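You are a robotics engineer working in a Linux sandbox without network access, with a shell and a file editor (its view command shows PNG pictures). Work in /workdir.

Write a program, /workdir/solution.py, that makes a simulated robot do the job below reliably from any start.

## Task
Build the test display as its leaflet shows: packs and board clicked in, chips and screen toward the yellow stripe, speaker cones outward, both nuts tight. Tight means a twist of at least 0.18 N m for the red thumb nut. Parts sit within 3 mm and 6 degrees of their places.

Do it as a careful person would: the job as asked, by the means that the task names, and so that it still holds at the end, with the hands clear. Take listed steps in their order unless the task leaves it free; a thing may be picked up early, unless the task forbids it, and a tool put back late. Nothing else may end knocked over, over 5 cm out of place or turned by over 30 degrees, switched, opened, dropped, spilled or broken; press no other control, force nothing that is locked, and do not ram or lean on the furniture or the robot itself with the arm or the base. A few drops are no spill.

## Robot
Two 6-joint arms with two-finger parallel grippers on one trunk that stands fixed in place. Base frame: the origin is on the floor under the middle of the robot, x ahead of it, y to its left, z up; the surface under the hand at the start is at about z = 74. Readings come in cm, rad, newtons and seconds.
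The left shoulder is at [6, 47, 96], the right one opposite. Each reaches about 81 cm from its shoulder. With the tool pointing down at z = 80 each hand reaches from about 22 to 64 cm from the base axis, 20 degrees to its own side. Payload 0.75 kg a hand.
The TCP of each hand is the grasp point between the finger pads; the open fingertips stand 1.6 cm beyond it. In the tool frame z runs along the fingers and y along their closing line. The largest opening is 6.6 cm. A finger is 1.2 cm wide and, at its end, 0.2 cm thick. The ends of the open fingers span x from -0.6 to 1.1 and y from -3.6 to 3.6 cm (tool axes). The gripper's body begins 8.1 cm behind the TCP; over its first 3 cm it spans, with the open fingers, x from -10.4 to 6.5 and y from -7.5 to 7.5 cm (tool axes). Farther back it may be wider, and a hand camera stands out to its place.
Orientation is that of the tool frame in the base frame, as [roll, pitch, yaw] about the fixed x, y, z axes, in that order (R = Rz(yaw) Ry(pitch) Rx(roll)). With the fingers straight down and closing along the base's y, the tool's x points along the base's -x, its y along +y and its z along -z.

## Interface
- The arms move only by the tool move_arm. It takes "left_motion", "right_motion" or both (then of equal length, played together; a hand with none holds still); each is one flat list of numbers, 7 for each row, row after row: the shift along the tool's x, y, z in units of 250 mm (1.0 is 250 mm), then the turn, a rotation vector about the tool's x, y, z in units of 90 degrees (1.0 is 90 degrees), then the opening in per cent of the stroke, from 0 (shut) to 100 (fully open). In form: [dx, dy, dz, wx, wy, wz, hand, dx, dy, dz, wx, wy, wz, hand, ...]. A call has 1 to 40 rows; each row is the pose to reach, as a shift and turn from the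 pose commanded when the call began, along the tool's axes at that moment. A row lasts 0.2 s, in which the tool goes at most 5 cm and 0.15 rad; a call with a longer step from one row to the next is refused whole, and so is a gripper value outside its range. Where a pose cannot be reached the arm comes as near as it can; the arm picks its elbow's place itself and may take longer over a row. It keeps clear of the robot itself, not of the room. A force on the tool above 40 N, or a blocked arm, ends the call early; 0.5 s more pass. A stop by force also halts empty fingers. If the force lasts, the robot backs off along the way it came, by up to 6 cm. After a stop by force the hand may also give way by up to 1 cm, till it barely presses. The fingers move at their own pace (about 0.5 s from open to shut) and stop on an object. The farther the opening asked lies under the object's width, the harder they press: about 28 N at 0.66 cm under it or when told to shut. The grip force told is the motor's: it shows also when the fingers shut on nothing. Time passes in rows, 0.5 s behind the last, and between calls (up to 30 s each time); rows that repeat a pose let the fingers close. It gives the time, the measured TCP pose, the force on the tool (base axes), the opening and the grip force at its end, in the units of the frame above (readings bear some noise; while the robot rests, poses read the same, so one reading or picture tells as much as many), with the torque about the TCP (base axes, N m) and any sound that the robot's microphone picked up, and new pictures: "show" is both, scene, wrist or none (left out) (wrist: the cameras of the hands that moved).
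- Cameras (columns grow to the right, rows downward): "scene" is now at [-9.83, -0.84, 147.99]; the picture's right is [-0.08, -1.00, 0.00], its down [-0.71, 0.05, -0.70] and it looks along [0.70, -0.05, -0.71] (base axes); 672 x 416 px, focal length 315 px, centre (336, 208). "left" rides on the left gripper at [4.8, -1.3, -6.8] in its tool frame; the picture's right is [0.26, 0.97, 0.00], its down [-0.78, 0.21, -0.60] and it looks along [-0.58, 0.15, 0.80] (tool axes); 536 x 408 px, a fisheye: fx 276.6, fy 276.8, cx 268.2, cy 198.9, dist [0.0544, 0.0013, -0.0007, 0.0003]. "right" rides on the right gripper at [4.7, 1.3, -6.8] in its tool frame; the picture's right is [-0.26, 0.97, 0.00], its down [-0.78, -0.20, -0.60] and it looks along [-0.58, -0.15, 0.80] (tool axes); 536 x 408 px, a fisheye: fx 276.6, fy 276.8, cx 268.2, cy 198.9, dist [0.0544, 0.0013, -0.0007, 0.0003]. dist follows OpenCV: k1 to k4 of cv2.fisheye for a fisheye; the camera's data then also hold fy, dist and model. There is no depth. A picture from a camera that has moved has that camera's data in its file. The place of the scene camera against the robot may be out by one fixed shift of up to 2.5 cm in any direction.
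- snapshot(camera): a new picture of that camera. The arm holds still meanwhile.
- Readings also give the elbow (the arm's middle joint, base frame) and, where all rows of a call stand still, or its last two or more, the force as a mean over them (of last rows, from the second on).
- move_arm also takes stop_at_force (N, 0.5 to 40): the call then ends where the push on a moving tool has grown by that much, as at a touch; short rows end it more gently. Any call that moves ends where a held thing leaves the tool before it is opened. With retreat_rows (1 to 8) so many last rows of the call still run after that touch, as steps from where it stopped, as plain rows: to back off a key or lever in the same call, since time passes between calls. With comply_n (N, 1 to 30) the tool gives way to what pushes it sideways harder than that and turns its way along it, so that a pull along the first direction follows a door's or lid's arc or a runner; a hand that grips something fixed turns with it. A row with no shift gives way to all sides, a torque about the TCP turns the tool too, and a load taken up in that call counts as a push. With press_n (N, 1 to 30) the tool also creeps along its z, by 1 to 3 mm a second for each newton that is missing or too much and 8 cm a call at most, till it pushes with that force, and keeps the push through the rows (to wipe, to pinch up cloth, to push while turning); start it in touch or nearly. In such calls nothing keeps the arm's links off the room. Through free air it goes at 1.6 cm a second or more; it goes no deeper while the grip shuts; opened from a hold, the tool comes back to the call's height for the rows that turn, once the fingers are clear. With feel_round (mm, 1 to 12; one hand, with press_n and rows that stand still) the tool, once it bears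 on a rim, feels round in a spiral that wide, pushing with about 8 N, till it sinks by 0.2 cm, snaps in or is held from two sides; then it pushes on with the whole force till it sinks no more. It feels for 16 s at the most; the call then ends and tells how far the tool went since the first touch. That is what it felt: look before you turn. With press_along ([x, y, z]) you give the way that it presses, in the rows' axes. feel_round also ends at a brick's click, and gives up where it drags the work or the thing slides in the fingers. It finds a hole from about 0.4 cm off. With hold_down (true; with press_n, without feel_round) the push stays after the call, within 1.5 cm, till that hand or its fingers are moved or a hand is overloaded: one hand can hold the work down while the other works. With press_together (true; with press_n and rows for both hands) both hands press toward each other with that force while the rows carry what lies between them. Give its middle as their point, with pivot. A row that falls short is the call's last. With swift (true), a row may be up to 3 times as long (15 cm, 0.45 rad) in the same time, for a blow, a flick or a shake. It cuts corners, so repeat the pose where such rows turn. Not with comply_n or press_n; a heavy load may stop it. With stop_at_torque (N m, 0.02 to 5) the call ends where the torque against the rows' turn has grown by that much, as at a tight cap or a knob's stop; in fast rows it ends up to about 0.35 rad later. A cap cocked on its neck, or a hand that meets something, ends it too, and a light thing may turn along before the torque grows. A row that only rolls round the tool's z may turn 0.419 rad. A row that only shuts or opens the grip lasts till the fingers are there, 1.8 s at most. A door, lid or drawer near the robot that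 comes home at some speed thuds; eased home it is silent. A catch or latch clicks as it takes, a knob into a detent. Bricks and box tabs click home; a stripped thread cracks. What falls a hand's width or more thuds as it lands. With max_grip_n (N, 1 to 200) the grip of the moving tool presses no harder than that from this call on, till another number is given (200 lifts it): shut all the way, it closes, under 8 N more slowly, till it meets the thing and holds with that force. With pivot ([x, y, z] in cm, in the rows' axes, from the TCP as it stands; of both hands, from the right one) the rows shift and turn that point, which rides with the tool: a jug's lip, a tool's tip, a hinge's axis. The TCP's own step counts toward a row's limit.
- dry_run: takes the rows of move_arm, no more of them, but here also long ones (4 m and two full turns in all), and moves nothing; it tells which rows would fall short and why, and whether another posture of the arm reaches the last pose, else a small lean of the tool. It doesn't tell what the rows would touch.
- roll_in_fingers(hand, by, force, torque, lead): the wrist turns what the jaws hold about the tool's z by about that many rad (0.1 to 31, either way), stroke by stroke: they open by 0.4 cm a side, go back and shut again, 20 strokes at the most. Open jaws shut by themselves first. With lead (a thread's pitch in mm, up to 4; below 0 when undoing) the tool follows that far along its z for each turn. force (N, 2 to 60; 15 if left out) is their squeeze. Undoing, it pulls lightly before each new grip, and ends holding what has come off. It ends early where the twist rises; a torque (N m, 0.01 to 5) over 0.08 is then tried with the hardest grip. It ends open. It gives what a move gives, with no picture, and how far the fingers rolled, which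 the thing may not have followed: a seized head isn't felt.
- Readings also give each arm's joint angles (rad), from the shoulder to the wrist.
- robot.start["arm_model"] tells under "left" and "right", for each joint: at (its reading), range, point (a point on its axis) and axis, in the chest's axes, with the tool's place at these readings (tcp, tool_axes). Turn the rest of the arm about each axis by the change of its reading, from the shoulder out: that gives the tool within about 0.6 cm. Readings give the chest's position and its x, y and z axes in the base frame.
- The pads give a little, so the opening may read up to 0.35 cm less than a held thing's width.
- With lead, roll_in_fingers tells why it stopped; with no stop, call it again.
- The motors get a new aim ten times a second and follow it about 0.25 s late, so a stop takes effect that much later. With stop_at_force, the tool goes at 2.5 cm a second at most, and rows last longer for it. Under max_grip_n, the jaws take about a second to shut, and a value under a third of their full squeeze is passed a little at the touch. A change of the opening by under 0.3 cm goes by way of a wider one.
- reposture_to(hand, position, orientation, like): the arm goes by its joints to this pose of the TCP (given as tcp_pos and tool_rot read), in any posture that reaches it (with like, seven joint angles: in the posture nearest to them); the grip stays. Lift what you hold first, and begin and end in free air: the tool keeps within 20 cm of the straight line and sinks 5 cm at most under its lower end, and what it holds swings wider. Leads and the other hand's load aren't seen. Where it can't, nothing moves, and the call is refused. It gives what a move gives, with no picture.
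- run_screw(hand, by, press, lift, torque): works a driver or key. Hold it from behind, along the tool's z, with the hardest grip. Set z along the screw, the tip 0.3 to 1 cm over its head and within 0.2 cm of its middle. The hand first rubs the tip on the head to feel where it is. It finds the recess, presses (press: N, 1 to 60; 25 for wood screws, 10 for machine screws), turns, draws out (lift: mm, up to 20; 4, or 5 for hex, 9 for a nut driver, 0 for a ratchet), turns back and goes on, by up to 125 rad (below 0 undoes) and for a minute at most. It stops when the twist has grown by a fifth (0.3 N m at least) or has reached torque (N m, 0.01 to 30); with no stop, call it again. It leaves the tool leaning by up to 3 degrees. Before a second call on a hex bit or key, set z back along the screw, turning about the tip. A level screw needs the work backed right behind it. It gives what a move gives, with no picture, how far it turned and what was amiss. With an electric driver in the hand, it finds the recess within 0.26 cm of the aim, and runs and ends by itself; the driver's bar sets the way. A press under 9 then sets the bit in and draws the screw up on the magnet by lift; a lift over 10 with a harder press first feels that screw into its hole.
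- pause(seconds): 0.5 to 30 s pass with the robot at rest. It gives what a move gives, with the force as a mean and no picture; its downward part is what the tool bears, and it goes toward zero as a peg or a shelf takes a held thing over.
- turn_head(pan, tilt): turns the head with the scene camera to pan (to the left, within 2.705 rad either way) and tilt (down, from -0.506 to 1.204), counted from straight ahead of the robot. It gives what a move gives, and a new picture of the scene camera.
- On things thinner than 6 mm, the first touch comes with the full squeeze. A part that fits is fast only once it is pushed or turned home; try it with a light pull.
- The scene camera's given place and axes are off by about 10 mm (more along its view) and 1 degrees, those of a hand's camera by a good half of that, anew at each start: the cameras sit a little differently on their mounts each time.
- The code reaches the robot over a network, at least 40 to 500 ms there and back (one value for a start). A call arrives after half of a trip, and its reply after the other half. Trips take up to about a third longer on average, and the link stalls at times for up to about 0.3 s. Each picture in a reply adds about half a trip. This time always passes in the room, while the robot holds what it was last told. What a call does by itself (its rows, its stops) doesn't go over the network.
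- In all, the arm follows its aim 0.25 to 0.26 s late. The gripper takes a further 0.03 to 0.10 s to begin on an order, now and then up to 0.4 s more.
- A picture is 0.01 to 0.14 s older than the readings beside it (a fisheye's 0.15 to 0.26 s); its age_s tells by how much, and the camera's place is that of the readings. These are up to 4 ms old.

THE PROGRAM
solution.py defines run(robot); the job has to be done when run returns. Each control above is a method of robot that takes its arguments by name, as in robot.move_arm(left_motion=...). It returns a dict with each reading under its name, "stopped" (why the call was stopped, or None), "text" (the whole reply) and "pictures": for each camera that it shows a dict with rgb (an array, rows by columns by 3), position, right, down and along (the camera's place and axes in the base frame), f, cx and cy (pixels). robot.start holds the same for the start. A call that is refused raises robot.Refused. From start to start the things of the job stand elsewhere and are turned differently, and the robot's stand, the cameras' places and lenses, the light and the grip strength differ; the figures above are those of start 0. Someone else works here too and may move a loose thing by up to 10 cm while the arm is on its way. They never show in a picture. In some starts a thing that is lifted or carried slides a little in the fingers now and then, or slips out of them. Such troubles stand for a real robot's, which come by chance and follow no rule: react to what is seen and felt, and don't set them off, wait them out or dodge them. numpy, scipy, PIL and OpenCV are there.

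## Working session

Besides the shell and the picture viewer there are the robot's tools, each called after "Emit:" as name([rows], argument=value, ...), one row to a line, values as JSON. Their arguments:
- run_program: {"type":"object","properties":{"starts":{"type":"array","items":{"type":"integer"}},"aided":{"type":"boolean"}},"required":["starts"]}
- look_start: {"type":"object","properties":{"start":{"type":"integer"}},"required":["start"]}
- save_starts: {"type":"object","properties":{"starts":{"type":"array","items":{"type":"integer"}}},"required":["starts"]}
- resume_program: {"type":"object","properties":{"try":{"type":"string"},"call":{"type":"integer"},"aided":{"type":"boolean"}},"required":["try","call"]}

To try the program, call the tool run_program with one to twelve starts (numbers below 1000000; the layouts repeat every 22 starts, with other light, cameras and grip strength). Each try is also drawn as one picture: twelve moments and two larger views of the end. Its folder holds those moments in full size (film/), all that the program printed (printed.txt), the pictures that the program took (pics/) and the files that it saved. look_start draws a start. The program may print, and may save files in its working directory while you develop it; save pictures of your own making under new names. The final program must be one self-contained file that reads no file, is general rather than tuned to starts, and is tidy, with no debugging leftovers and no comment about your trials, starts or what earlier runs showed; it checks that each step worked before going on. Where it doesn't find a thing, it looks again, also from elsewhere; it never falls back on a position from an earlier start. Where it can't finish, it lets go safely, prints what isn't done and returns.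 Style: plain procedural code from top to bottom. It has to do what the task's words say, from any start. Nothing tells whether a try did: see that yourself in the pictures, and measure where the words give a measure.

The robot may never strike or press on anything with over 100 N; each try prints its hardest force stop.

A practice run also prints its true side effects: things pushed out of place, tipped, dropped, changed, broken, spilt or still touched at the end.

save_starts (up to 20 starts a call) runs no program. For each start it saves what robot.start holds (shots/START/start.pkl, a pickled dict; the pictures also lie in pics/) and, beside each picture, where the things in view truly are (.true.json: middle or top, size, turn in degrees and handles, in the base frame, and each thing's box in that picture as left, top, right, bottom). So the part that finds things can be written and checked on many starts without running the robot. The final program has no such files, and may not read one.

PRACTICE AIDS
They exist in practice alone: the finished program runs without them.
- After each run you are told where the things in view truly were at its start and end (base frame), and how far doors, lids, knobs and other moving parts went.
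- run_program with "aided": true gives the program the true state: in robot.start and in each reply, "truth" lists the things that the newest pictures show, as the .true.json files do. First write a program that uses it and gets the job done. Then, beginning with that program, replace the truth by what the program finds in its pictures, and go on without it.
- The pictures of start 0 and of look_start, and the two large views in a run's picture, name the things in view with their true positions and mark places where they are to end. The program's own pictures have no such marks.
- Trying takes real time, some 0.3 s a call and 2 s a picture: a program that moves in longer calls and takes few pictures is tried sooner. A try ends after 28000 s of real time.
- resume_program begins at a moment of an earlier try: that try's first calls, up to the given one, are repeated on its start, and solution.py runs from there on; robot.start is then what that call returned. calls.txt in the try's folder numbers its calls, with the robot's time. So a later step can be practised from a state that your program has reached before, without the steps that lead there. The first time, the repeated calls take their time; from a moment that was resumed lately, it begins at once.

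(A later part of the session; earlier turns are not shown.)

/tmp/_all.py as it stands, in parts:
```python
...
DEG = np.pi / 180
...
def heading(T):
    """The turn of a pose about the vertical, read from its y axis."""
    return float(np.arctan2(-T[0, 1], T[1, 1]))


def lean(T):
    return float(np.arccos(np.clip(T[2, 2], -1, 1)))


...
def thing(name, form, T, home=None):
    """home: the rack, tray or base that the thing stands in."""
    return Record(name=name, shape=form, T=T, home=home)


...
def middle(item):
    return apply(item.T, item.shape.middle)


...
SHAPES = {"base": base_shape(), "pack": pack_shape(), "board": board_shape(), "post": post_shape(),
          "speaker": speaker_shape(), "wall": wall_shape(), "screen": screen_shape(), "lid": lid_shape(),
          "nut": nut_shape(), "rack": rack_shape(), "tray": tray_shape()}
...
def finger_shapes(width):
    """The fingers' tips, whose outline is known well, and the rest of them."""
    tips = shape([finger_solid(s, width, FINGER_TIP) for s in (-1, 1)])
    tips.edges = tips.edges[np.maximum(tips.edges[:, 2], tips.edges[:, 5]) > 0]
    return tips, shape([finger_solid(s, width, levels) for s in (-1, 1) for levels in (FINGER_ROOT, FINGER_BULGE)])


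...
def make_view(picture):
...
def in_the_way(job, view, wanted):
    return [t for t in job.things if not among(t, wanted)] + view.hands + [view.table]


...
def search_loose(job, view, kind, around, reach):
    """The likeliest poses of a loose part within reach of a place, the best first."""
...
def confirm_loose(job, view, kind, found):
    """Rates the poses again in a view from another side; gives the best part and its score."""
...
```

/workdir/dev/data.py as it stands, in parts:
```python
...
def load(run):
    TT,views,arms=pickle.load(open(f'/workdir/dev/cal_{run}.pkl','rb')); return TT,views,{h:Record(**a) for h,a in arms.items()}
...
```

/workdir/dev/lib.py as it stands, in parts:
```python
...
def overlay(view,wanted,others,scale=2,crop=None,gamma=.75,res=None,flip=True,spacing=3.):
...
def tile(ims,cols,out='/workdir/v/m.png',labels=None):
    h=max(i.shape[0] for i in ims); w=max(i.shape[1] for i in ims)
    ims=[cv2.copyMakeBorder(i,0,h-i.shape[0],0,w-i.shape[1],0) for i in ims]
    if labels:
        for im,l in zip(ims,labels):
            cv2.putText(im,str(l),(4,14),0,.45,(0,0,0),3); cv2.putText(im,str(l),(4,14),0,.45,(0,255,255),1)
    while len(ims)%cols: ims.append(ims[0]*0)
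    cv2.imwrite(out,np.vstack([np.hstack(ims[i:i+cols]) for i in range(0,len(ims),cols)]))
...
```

```bash
cd /workdir; cat > dev/t19.py <<'E'
exec(open('/workdir/dev/lib.py').read())
for s in (3,12,14,17,18):
    TT,views,arms=pickle.load(open(f'/workdir/dev/cal_006_start{s}.pkl','rb'))
    print(s,[(n,np.round(T[:3,3],1).tolist(),round(t)) for n,T,t in TT if n in('pack','nut','tray')])
    print([(v['i'],v['h'][0],v['tag'],np.round(v['T'][:3,3]).astype(int).tolist()) for v in views if v['tag'] not in('open','base','gripper')])
E
python3 dev/t19.py
```

```text
3 [('pack', [36.5, -22.7, 72.3], 90), ('nut', [36.1, -26.1, 74.6], 0), ('pack', [43.3, -33.0, 74.6], 0), ('nut', [36.3, -33.1, 74.6], 0), ('tray', [45.7, -29.3, 74.0], 0)]
[(15, 'l', 'screen panel', [21, 13, 92]), (16, 'l', 'screen panel', [28, 18, 95]), (18, 'l', 'screen panel', [45, 28, 92]), (20, 'l', 'driver board', [41, 11, 94]), (21, 'l', 'driver board', [38, 17, 93]), (22, 'l', 'driver board', [45, 21, 92]), (23, 'l', 'speaker plate', [42, 14, 95]), (25, 'l', 'speaker plate', [52, 33, 90]), (27, 'l', 'speaker plate', [41, 10, 94]), (28, 'l', 'speaker plate', [53, 21, 94]), (29, 'l', 'back wall', [47, 13, 93]), (30, 'l', 'back wall', [47, 26, 91]), (32, 'l', 'back wall', [54, 15, 96]), (34, 'l', 'display lid', [27, -10, 94]), (35, 'l', 'display lid', [44, 7, 94]), (36, 'l', 'display lid', [57, 15, 94]), (50, 'r', 'display lid', [45, -12, 99]), (51, 'r', 'display lid', [38, -32, 94]), (52, 'r', 'display lid', [56, -20, 99]), (54, 'r', 'slotted post', [42, -25, 93]), (55, 'r', 'slotted post', [53, -35, 95]), (56, 'r', 'slotted post', [41, -33, 90]), (57, 'r', 'slotted post', [53, -39, 96]), (59, 'r', 'battery pack', [34, -23, 96]), (60, 'r', 'battery pack', [36, -36, 93]), (61, 'r', 'battery pack', [41, -30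, 97]), (62, 'r', 'battery pack', [42, -46, 94]), (64, 'r', 'red thumb nut', [30, -23, 96]), (65, 'r', 'red thumb nut', [36, -38, 94]), (66, 'r', 'red thumb nut', [26, -36, 95]), (68, 'r', 'red thumb nut', [37, -50, 93])]
12 [('pack', [38.8, -15.6, 74.6], 0), ('nut', [31.9, -15.1, 74.6], 0), ('pack', [31.5, -19.1, 72.3], 90), ('nut', [29.4, -26.0, 74.4], 49), ('tray', [41.0, -19.4, 74.0], 0)]
[(15, 'l', 'screen panel', [19, 21, 92]), (16, 'l', 'screen panel', [28, 24, 95]), (18, 'l', 'screen panel', [33, 39, 91]), (20, 'l', 'driver board', [34, 24, 95]), (22, 'l', 'driver board', [27, 34, 91]), (24, 'l', 'driver board', [51, 36, 93]), (25, 'l', 'speaker plate', [41, 28, 95]), (27, 'l', 'speaker plate', [46, 45, 91]), (29, 'l', 'speaker plate', [34, 22, 93]), (30, 'l', 'speaker plate', [44, 25, 96]), (32, 'l', 'back wall', [51, 24, 96]), (33, 'l', 'back wall', [45, 30, 93]), (34, 'l', 'back wall', [56, 30, 93]), (36, 'l', 'display lid', [38, 5, 96]), (37, 'l', 'display lid', [44, 12, 98]), (38, 'l', 'display lid', [57, 18, 97]), (52, 'r', 'display lid', [26, 5, 94]), (53, 'r', 'display lid', [43, -10, 98]), (54, 'r', 'display lid', [53, -15, 97]), (56, 'r', 'slotted post', [44, -18, 96]), (57, 'r', 'slotted post', [45, -31, 93]), (58, 'r', 'slotted post', [50, -25, 97]), (59, 'r', 'slotted post', [57, -35, 93]), (61, 'r', 'battery pack', [31, -17, 96]), (62, 'r', 'battery pack', [38, -21, 95]), (64, 'r', 'battery pack', [16, -19, 94]), (66, 'r', 'battery pack', [34, -25, 97]), (67, 'r', 'red thumb nut', [29, -15, 95]), (68, 'r', 'red thumb nut', [34, -16, 98]), (70, 'r', 'red thumb nut', [10, -25, 93]), (72, 'r', 'red thumb nut', [30, -35, 94])]
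14 [('pack', [40.2, -11.6, 74.6], 0), ('nut', [32.6, -13.5, 74.6], 0), ('pack', [43.8, -17.9, 74.4], 42), ('nut', [32.9, -18.4, 74.6], 0), ('tray', [42.5, -15.2, 74.0], 0)]
[(15, 'l', 'screen panel', [17, 22, 91]), (16, 'l', 'screen panel', [28, 28, 94]), (17, 'l', 'screen panel', [35, 28, 94]), (18, 'l', 'driver board', [37, 20, 95]), (19, 'l', 'driver board', [35, 27, 95]), (20, 'l', 'driver board', [41, 25, 94]), (21, 'l', 'speaker plate', [40, 27, 93]), (22, 'l', 'speaker plate', [46, 30, 95]), (24, 'l', 'speaker plate', [31, 18, 91]), (26, 'l', 'speaker plate', [45, 27, 93]), (27, 'l', 'back wall', [43, 22, 93]), (28, 'l', 'back wall', [52, 32, 93]), (29, 'l', 'back wall', [57, 37, 92]), (31, 'l', 'display lid', [43, 6, 96]), (32, 'l', 'display lid', [42, 24, 93]), (33, 'l', 'display lid', [54, 21, 95]), (47, 'r', 'display lid', [31, 4, 95]), (48, 'r', 'display lid', [35, -12, 95]), (49, 'r', 'display lid', [53, -20, 94]), (51, 'r', 'slotted post', [38, -12, 94]), (52, 'r', 'slotted post', [44, -20, 94]), (53, 'r', 'slotted post', [40, -16, 92]), (54, 'r', 'slotted post', [51, -26, 93]), (56, 'r', 'battery pack', [29, -13, 93]), (57, 'r', 'battery pack', [40, -21, 93]), (58, 'r', 'battery pack', [41, -18, 95]), (59, 'r', 'battery pack', [49, -30, 93]), (61, 'r', 'red thumb nut', [31, -14, 96]), (62, 'r', 'red thumb nut', [35, -26, 93]), (63, 'r', 'red thumb nut', [26, -17, 96]), (65, 'r', 'red thumb nut', [35, -36, 93])]
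17 [('pack', [50.8, -25.7, 74.5], 37), ('nut', [39.9, -24.2, 74.6], 0), ('pack', [50.1, -33.6, 74.2], 48), ('nut', [40.4, -28.8, 74.6], 0), ('tray', [49.2, -28.3, 74.0], 0)]
[(15, 'l', 'screen panel', [18, 12, 91]), (16, 'l', 'screen panel', [25, 16, 95]), (18, 'l', 'screen panel', [41, 25, 92]), (19, 'l', 'driver board', [36, 14, 94]), (20, 'l', 'driver board', [30, 22, 92]), (21, 'l', 'driver board', [41, 17, 93]), (22, 'l', 'speaker plate', [36, 9, 94]), (23, 'l', 'speaker plate', [45, 19, 93]), (25, 'l', 'speaker plate', [28, 7, 91]), (27, 'l', 'speaker plate', [43, 9, 96]), (28, 'l', 'back wall', [46, 11, 93]), (29, 'l', 'back wall', [49, 16, 91]), (30, 'l', 'back wall', [54, 17, 93]), (32, 'l', 'display lid', [40, -2, 95]), (33, 'l', 'display lid', [41, 4, 94]), (34, 'l', 'display lid', [54, 7, 95]), (48, 'r', 'display lid', [34, -10, 96]), (49, 'r', 'display lid', [46, -22, 98]), (50, 'r', 'display lid', [57, -23, 97]), (52, 'r', 'slotted post', [39, -29, 90]), (53, 'r', 'slotted post', [50, -28, 96]), (55, 'r', 'slotted post', [40, -33, 92]), (57, 'r', 'slotted post', [55, -34, 97]), (59, 'r', 'battery pack', [42, -23, 94]), (60, 'r', 'battery pack', [49, -37, 95]), (61, 'r', 'battery pack', [43, -33, 93]), (63, 'r', 'battery pack', [51, -51, 92]), (65, 'r', 'red thumb nut', [37, -24, 96]), (67, 'r', 'red thumb nut', [37, -38, 94]), (68, 'r', 'red thumb nut', [36, -29, 95]), (69, 'r', 'red thumb nut', [44, -36, 94])]
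18 [('pack', [30.0, -32.9, 73.1], 75), ('nut', [28.0, -28.7, 74.6], 0), ('pack', [31.5, -36.9, 74.6], 0), ('nut', [27.2, -35.8, 74.6], 3), ('tray', [37.1, -33.0, 74.0], 0)]
[(15, 'l', 'screen panel', [20, 4, 93]), (16, 'l', 'screen panel', [28, 5, 96]), (18, 'l', 'screen panel', [36, 18, 92]), (19, 'l', 'driver board', [32, 6, 95]), (20, 'l', 'driver board', [30, 15, 93]), (22, 'l', 'driver board', [47, 18, 91]), (23, 'l', 'speaker plate', [40, 10, 95]), (25, 'l', 'speaker plate', [41, 25, 92]), (27, 'l', 'speaker plate', [38, 2, 96]), (29, 'l', 'speaker plate', [47, 17, 91]), (30, 'l', 'back wall', [38, 2, 92]), (31, 'l', 'back wall', [47, 13, 94]), (32, 'l', 'back wall', [48, 9, 95]), (34, 'l', 'display lid', [23, -11, 94]), (35, 'l', 'display lid', [31, 3, 93]), (36, 'l', 'display lid', [51, 10, 95]), (50, 'r', 'display lid', [42, -12, 98]), (51, 'r', 'display lid', [41, -22, 98]), (52, 'r', 'display lid', [51, -25, 98]), (54, 'r', 'slotted post', [37, -28, 95]), (56, 'r', 'slotted post', [39, -46, 91]), (57, 'r', 'slotted post', [34, -39, 94]), (59, 'r', 'slotted post', [43, -55, 91]), (61, 'r', 'battery pack', [26, -31, 96]), (62, 'r', 'battery pack', [34, -46, 94]), (63, 'r', 'battery pack', [25, -35, 96]), (65, 'r', 'battery pack', [33, -52, 90]), (67, 'r', 'red thumb nut', [26, -30, 96]), (68, 'r', 'red thumb nut', [23, -34, 94]), (70, 'r', 'red thumb nut', [10, -31, 92]), (72, 'r', 'red thumb nut', [24, -37, 95])]
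```

```bash
cd /workdir && cat > dev/t19.py <<'E'
exec(open('/workdir/dev/lib.py').read())
def show(*a): pass
PAIRS={3:(66,62),12:(64,72),14:(63,65),17:(65,60),18:(68,65)}
ims=[];L=[]
for s in map(int,sys.argv[1:]):
    TT,views,arms=pickle.load(open(f'/workdir/dev/cal_006_start{s}.pkl','rb'))
    job=Record(things=[thing(n,SHAPES[n],T) for n,T,t in TT if n not in('pack','nut')],back=70)
    tray=[t for t in job.things if t.name=='tray'][0]
    V=[]
    for i in PAIRS[s]:
        v=[v for v in views if v['i']==i][0]; view=make_view(v['pic']); view.T=v['T']; view.hands=[thing('fingers',f,v['tool']) for f in finger_shapes(round(v['w'],2))]; V.append(view)
    new=[]
    for kind in('pack','nut'):
        for k in range(3):
            t0=time.time(); found=search_loose(job,V[0],kind,tray.T[:3,3],18)
            if not found: print(s,kind,'none'); break
            part,score=confirm_loose(job,V[1],kind,found[:6])
            print(s,kind,'%.2f'%score,np.array([f.score for f in found[:6]]),middle(part),'tilt %.0f yaw %.0f'%(lean(part.T)/DEG,heading(part.T)/DEG),'%.1fs'%(time.time()-t0))
            if score<.25: break
            job.things.append(part); new.append(part)
    for view in V: ims.append(overlay(view,new,in_the_way(job,view,new),1.3)); L.append(s)
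tile(ims,2,labels=L)
E
python3 dev/t19.py 3 12 14 17 18
```

```text
Traceback (most recent call last):
  File "/workdir/dev/t19.py", line 7, in <module>
    job=Record(things=[thing(n,SHAPES[n],T) for n,T,t in TT if n not in('pack','nut')],back=70)
                               ~~~~~~^^^
KeyError: 'rest'
```

```bash
cd /workdir && sed -i "s/if n not in('pack','nut')\]/if n in SHAPES and n not in('pack','nut')]/" dev/t19.py && python3 dev/t19.py 3 12 14 17 18; python3 - <<'E'
import pickle
TT,views,arms=pickle.load(open(f'/workdir/dev/cal_006_start3.pkl','rb'))
print([(n,T[:3,3]) for n,T,t in TT if n in('rest','lid')])
import json,glob
for f in glob.glob('/workdir/shots/3/**/*.true.json',recursive=True)[:1]:
    for x in json.load(open(f))['things']: print(x)
E
```

```text
3 pack 0.39 [0.49 0.48 0.46 0.45 0.43 0.41] [ 43.85 -32.9   77.68] tilt 10 yaw -178 3.0s
3 pack 0.29 [0.28 0.28 0.21 0.2  0.17 0.15] [ 35.   -22.78  75.39] tilt 90 yaw 6 1.8s
3 pack 0.15 [0.31 0.26 0.19 0.14 0.11 0.08] [ 37.05 -24.06  77.8 ] tilt 33 yaw -173 1.3s
3 nut 0.69 [0.65 0.64 0.64 0.63 0.6  0.6 ] [ 36.33 -33.16  75.38] tilt 6 yaw -152 0.8s
3 nut 0.62 [0.65 0.64 0.6  0.6  0.6  0.58] [ 36.13 -26.11  75.17] tilt 26 yaw -121 0.5s
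3 nut none
12 pack 0.35 [0.57 0.52 0.51 0.47 0.47 0.44] [ 30.86 -19.11  75.51] tilt 89 yaw 1 3.2s
12 pack 0.00 [0.57 0.55 0.54 0.52 0.51 0.44] [ 44.34 -14.95  76.97] tilt 65 yaw 177 3.4s
12 nut 0.63 [0.63 0.62 0.62 0.61 0.58 0.58] [ 31.94 -15.19  75.38] tilt 2 yaw -118 0.8s
12 nut 0.57 [0.44 0.43 0.35 0.35 0.32 0.28] [ 29.52 -26.12  75.05] tilt 46 yaw -89 0.5s
12 nut none
14 pack 0.63 [0.64 0.59 0.57 0.56 0.53 0.51] [ 43.95 -17.79  77.43] tilt 40 yaw -12 4.2s
14 pack 0.62 [0.56 0.51 0.44 0.36 0.26 0.23] [ 40.24 -11.46  77.77] tilt 1 yaw -2 3.8s
14 pack 0.05 [0.03 0.02 0.02 0.02 0.01 0.01] [32.64 -3.83 75.82] tilt 68 yaw -83 2.5s
14 nut 0.52 [0.54 0.52 0.5  0.48 0.48 0.46] [ 32.99 -18.68  75.46] tilt 5 yaw 64 0.6s
14 nut none
17 pack 0.53 [0.48 0.48 0.46 0.45 0.35 0.33] [ 50.8  -25.41  77.27] tilt 36 yaw 13 3.0s
17 pack 0.31 [0.41 0.38 0.35 0.3  0.28 0.28] [ 52.43 -34.13  77.78] tilt 17 yaw 179 2.6s
17 pack 0.73 [0.66 0.65 0.6  0.56 0.53 0.41] [ 50.14 -33.54  77.14] tilt 47 yaw 0 2.7s
17 nut 0.71 [0.81 0.8  0.79 0.77 0.77 0.71] [ 40.43 -28.88  75.48] tilt 4 yaw 122 0.9s
17 nut 0.68 [0.79 0.77 0.71 0.68 0.59 0.59] [ 40.   -24.34  75.44] tilt 2 yaw 1 0.5s
17 nut none
18 pack 0.44 [0.47 0.47 0.47 0.47 0.46 0.46] [ 31.55 -36.58  77.67] tilt 1 yaw 172 2.0s
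18 pack 0.24 [0.28 0.2  0.2  0.19 0.18 0.17] [ 29.56 -34.56  75.61] tilt 93 yaw 150 1.9s
18 nut none
[('lid', array([53. , -9.6, 75.5])), ('rest', array([53. , -9.6, 74. ]))]
{'name': 'screen panel', 'centre': [34.9, 13.1, 78.6], 'size': [12.5, 0.5, 7.9], 'yaw': -89.0, 'tilt': 0, 'foot_top_z': [74.6, 82.5], 'box': [253, 259, 304, 278]}
{'name': 'back wall', 'centre': [55.9, 13.4, 78.6], 'size': [12.5, 0.5, 7.9], 'yaw': -89.0, 'tilt': 0, 'foot_top_z': [74.6, 82.5], 'box': [264, 204, 306, 221]}
{'name': 'display lid', 'centre': [53.0, -9.6, 76.7], 'size': [16.0, 8.4, 2.4], 'yaw': -96.0, 'tilt': 0, 'foot_top_z': [75.5, 77.9], 'box': [333, 214, 383, 237]}
{'name': 'slotted post', 'centre': [50.6, -25.7, 78.8], 'size': [2.0, 2.0, 8.5], 'yaw': -89.0, 'tilt': 0, 'foot_top_z': [74.6, 83.1], 'box': [405, 211, 417, 234]}
{'name': 'slotted post', 'centre': [50.8, -32.7, 78.8], 'size': [2.0, 2.0, 8.5], 'yaw': -89.0, 'tilt': 0, 'foot_top_z': [74.6, 83.1], 'box': [427, 210, 441, 233]}
{'name': 'slotted post', 'centre': [56.1, -25.6, 78.8], 'size': [2.0, 2.0, 8.5], 'yaw': -89.0, 'tilt': 0, 'foot_top_z': [74.6, 83.1], 'box': [401, 198, 413, 221]}
{'name': 'slotted post', 'centre': [56.3, -32.6, 78.8], 'size': [2.0, 2.0, 8.5], 'yaw': -89.0, 'tilt': 0, 'foot_top_z': [74.6, 83.1], 'box': [422, 197, 435, 220]}
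{'name': 'speaker plate', 'centre': [49.2, 17.4, 78.6], 'size': [4.9, 1.2, 7.9], 'yaw': -89.0, 'tilt': 0, 'foot_top_z': [74.6, 82.5], 'box': [260, 221, 280, 238]}
{'name': 'speaker plate', 'centre': [49.3, 9.2, 78.6], 'size': [4.9, 1.2, 7.9], 'yaw': -89.0, 'tilt': 0, 'foot_top_z': [74.6, 82.5], 'box': [288, 220, 306, 237]}
{'name': 'driver board', 'centre': [41.6, 13.2, 77.9], 'size': [8.4, 0.4, 6.4], 'yaw': -89.0, 'tilt': 3, 'foot_top_z': [74.7, 81.1], 'box': [266, 244, 298, 256]}
{'name': 'battery pack', 'centre': [36.5, -22.7, 75.6], 'size': [3.8, 2.0, 6.6], 'yaw': 96.0, 'tilt': 90, 'foot_top_z': [74.6, 76.6], 'box': [398, 255, 419, 280]}
{'name': 'red thumb nut', 'centre': [36.1, -26.1, 75.3], 'size': [2.6, 2.6, 1.5], 'yaw': 91.0, 'tilt': 0, 'foot_top_z': [74.6, 76.1], 'box': [416, 264, 426, 273]}
{'name': 'battery pack', 'centre': [43.3, -33.0, 77.9], 'size': [3.8, 2.0, 6.6], 'yaw': -89.0, 'tilt': 0, 'foot_top_z': [74.6, 81.2], 'box': [431, 233, 450, 251]}
{'name': 'red thumb nut', 'centre': [36.3, -33.1, 75.3], 'size': [2.6, 2.6, 1.5], 'yaw': 91.0, 'tilt': 0, 'foot_top_z': [74.6, 76.1], 'box': [440, 262, 450, 272]}
{'name': 'display base', 'centre': [40.5, -9.5, 79.8], 'size': [17.6, 10.0, 11.6], 'yaw': -90.0, 'tilt': 0, 'foot_top_z': [74.0, 85.6], 'box': [330, 225, 393, 275]}
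{'name': 'post board', 'centre': [45.7, -29.3, 75.2], 'size': [14.0, 26.0, 2.4], 'yaw': -89.0, 'tilt': 0, 'foot_top_z': [74.0, 76.4], 'box': [393, 213, 460, 283]}
```

View /workdir/v/m.png

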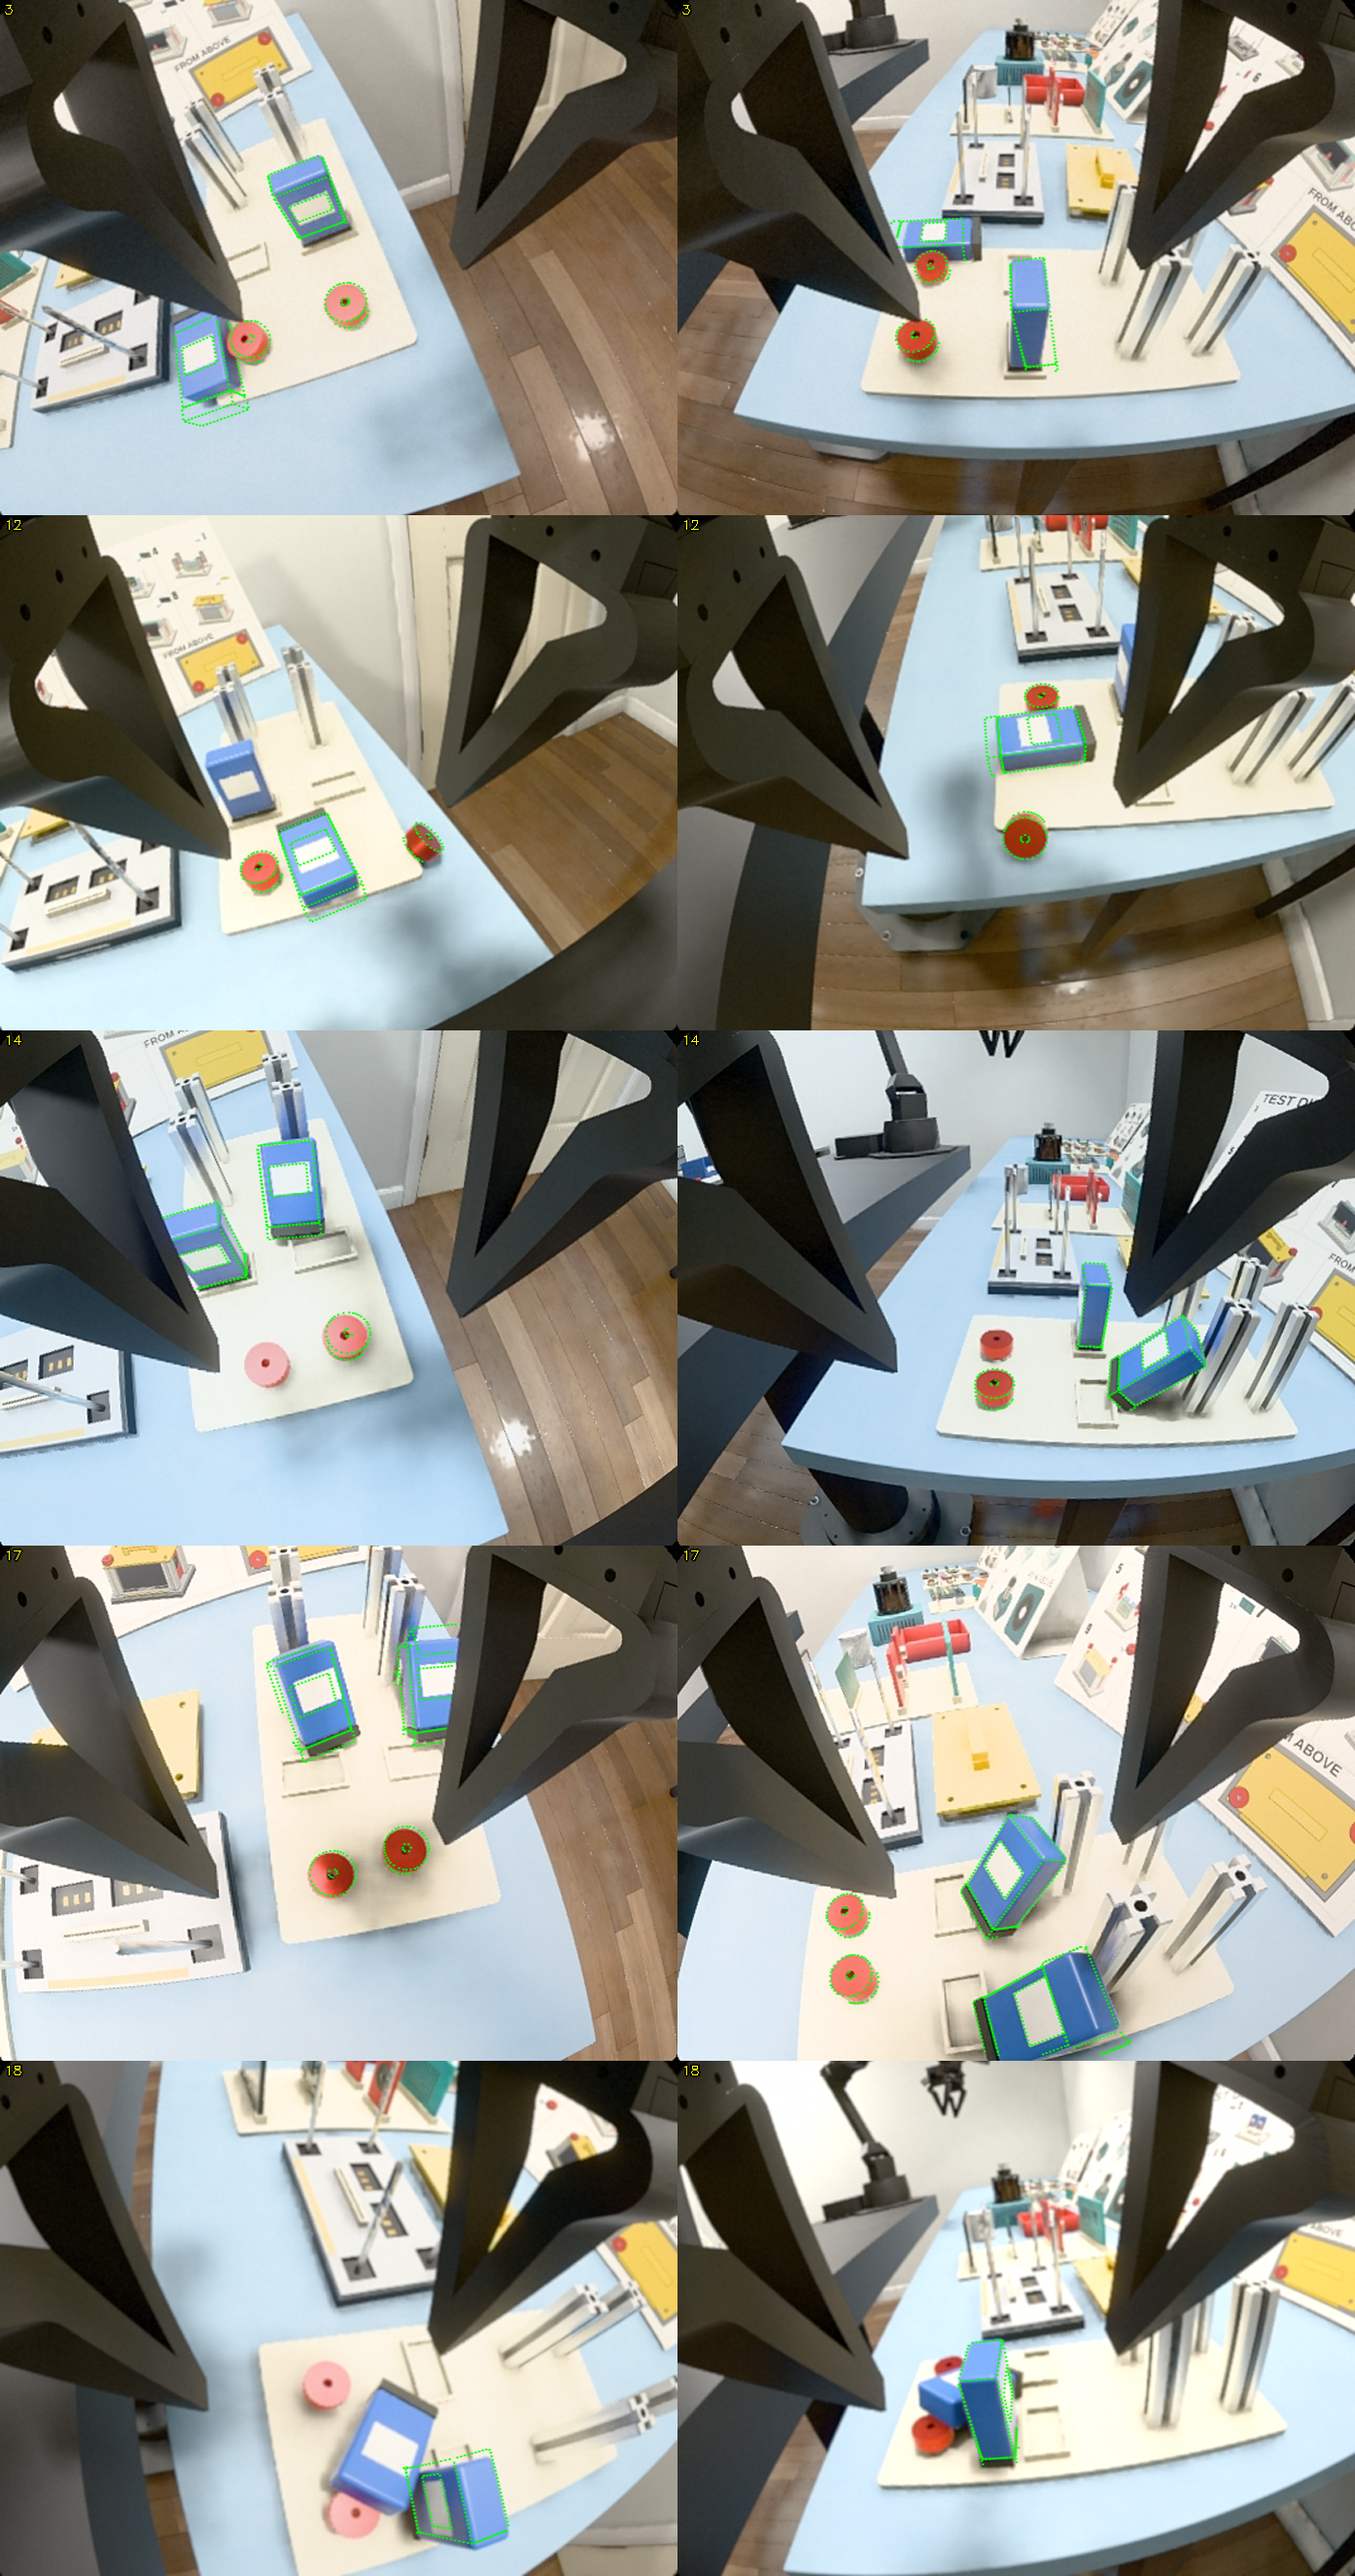

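```bash
cd /workdir && cat > dev/t20.py <<'E'
exec(open('/workdir/dev/lib.py').read())
PAIRS={3:(66,62),12:(64,72),14:(63,65),17:(65,60),18:(68,65)}
ims=[]
for s in PAIRS:
    TT,views,arms=pickle.load(open(f'/workdir/dev/cal_006_start{s}.pkl','rb'))
    v=[v for v in views if v['i']==PAIRS[s][0]][0]; view=make_view(v['pic']); view.T=v['T']
    rgb=cv2.GaussianBlur(view.rgb,(0,0),.8); R,G,B=np.moveaxis(rgb,2,0)
    blue=(B-G)/(B+G+30); red=(R-G)/(R+G+30)
    L=view.light; r,g,b=np.moveaxis(L,2,0); f=np.minimum(b-2.1*g+1.1*r,b-r)/(b+.02)
    cm=lambda x,lo,hi: cv2.applyColorMap(np.uint8(np.clip((x-lo)/(hi-lo),0,1)*255),cv2.COLORMAP_TURBO)
    ims+=[cv2.resize(cv2.rotate(i,cv2.ROTATE_180),None,fx=.7,fy=.7,interpolation=cv2.INTER_AREA) for i in(np.uint8(view.rgb[...,::-1]),cm(blue,-.1,.4),cm(f,-.3,.7),cm(red,-.1,.4))]
tile(ims,4)
E
python3 dev/t20.py
```

```text
(no output)
```

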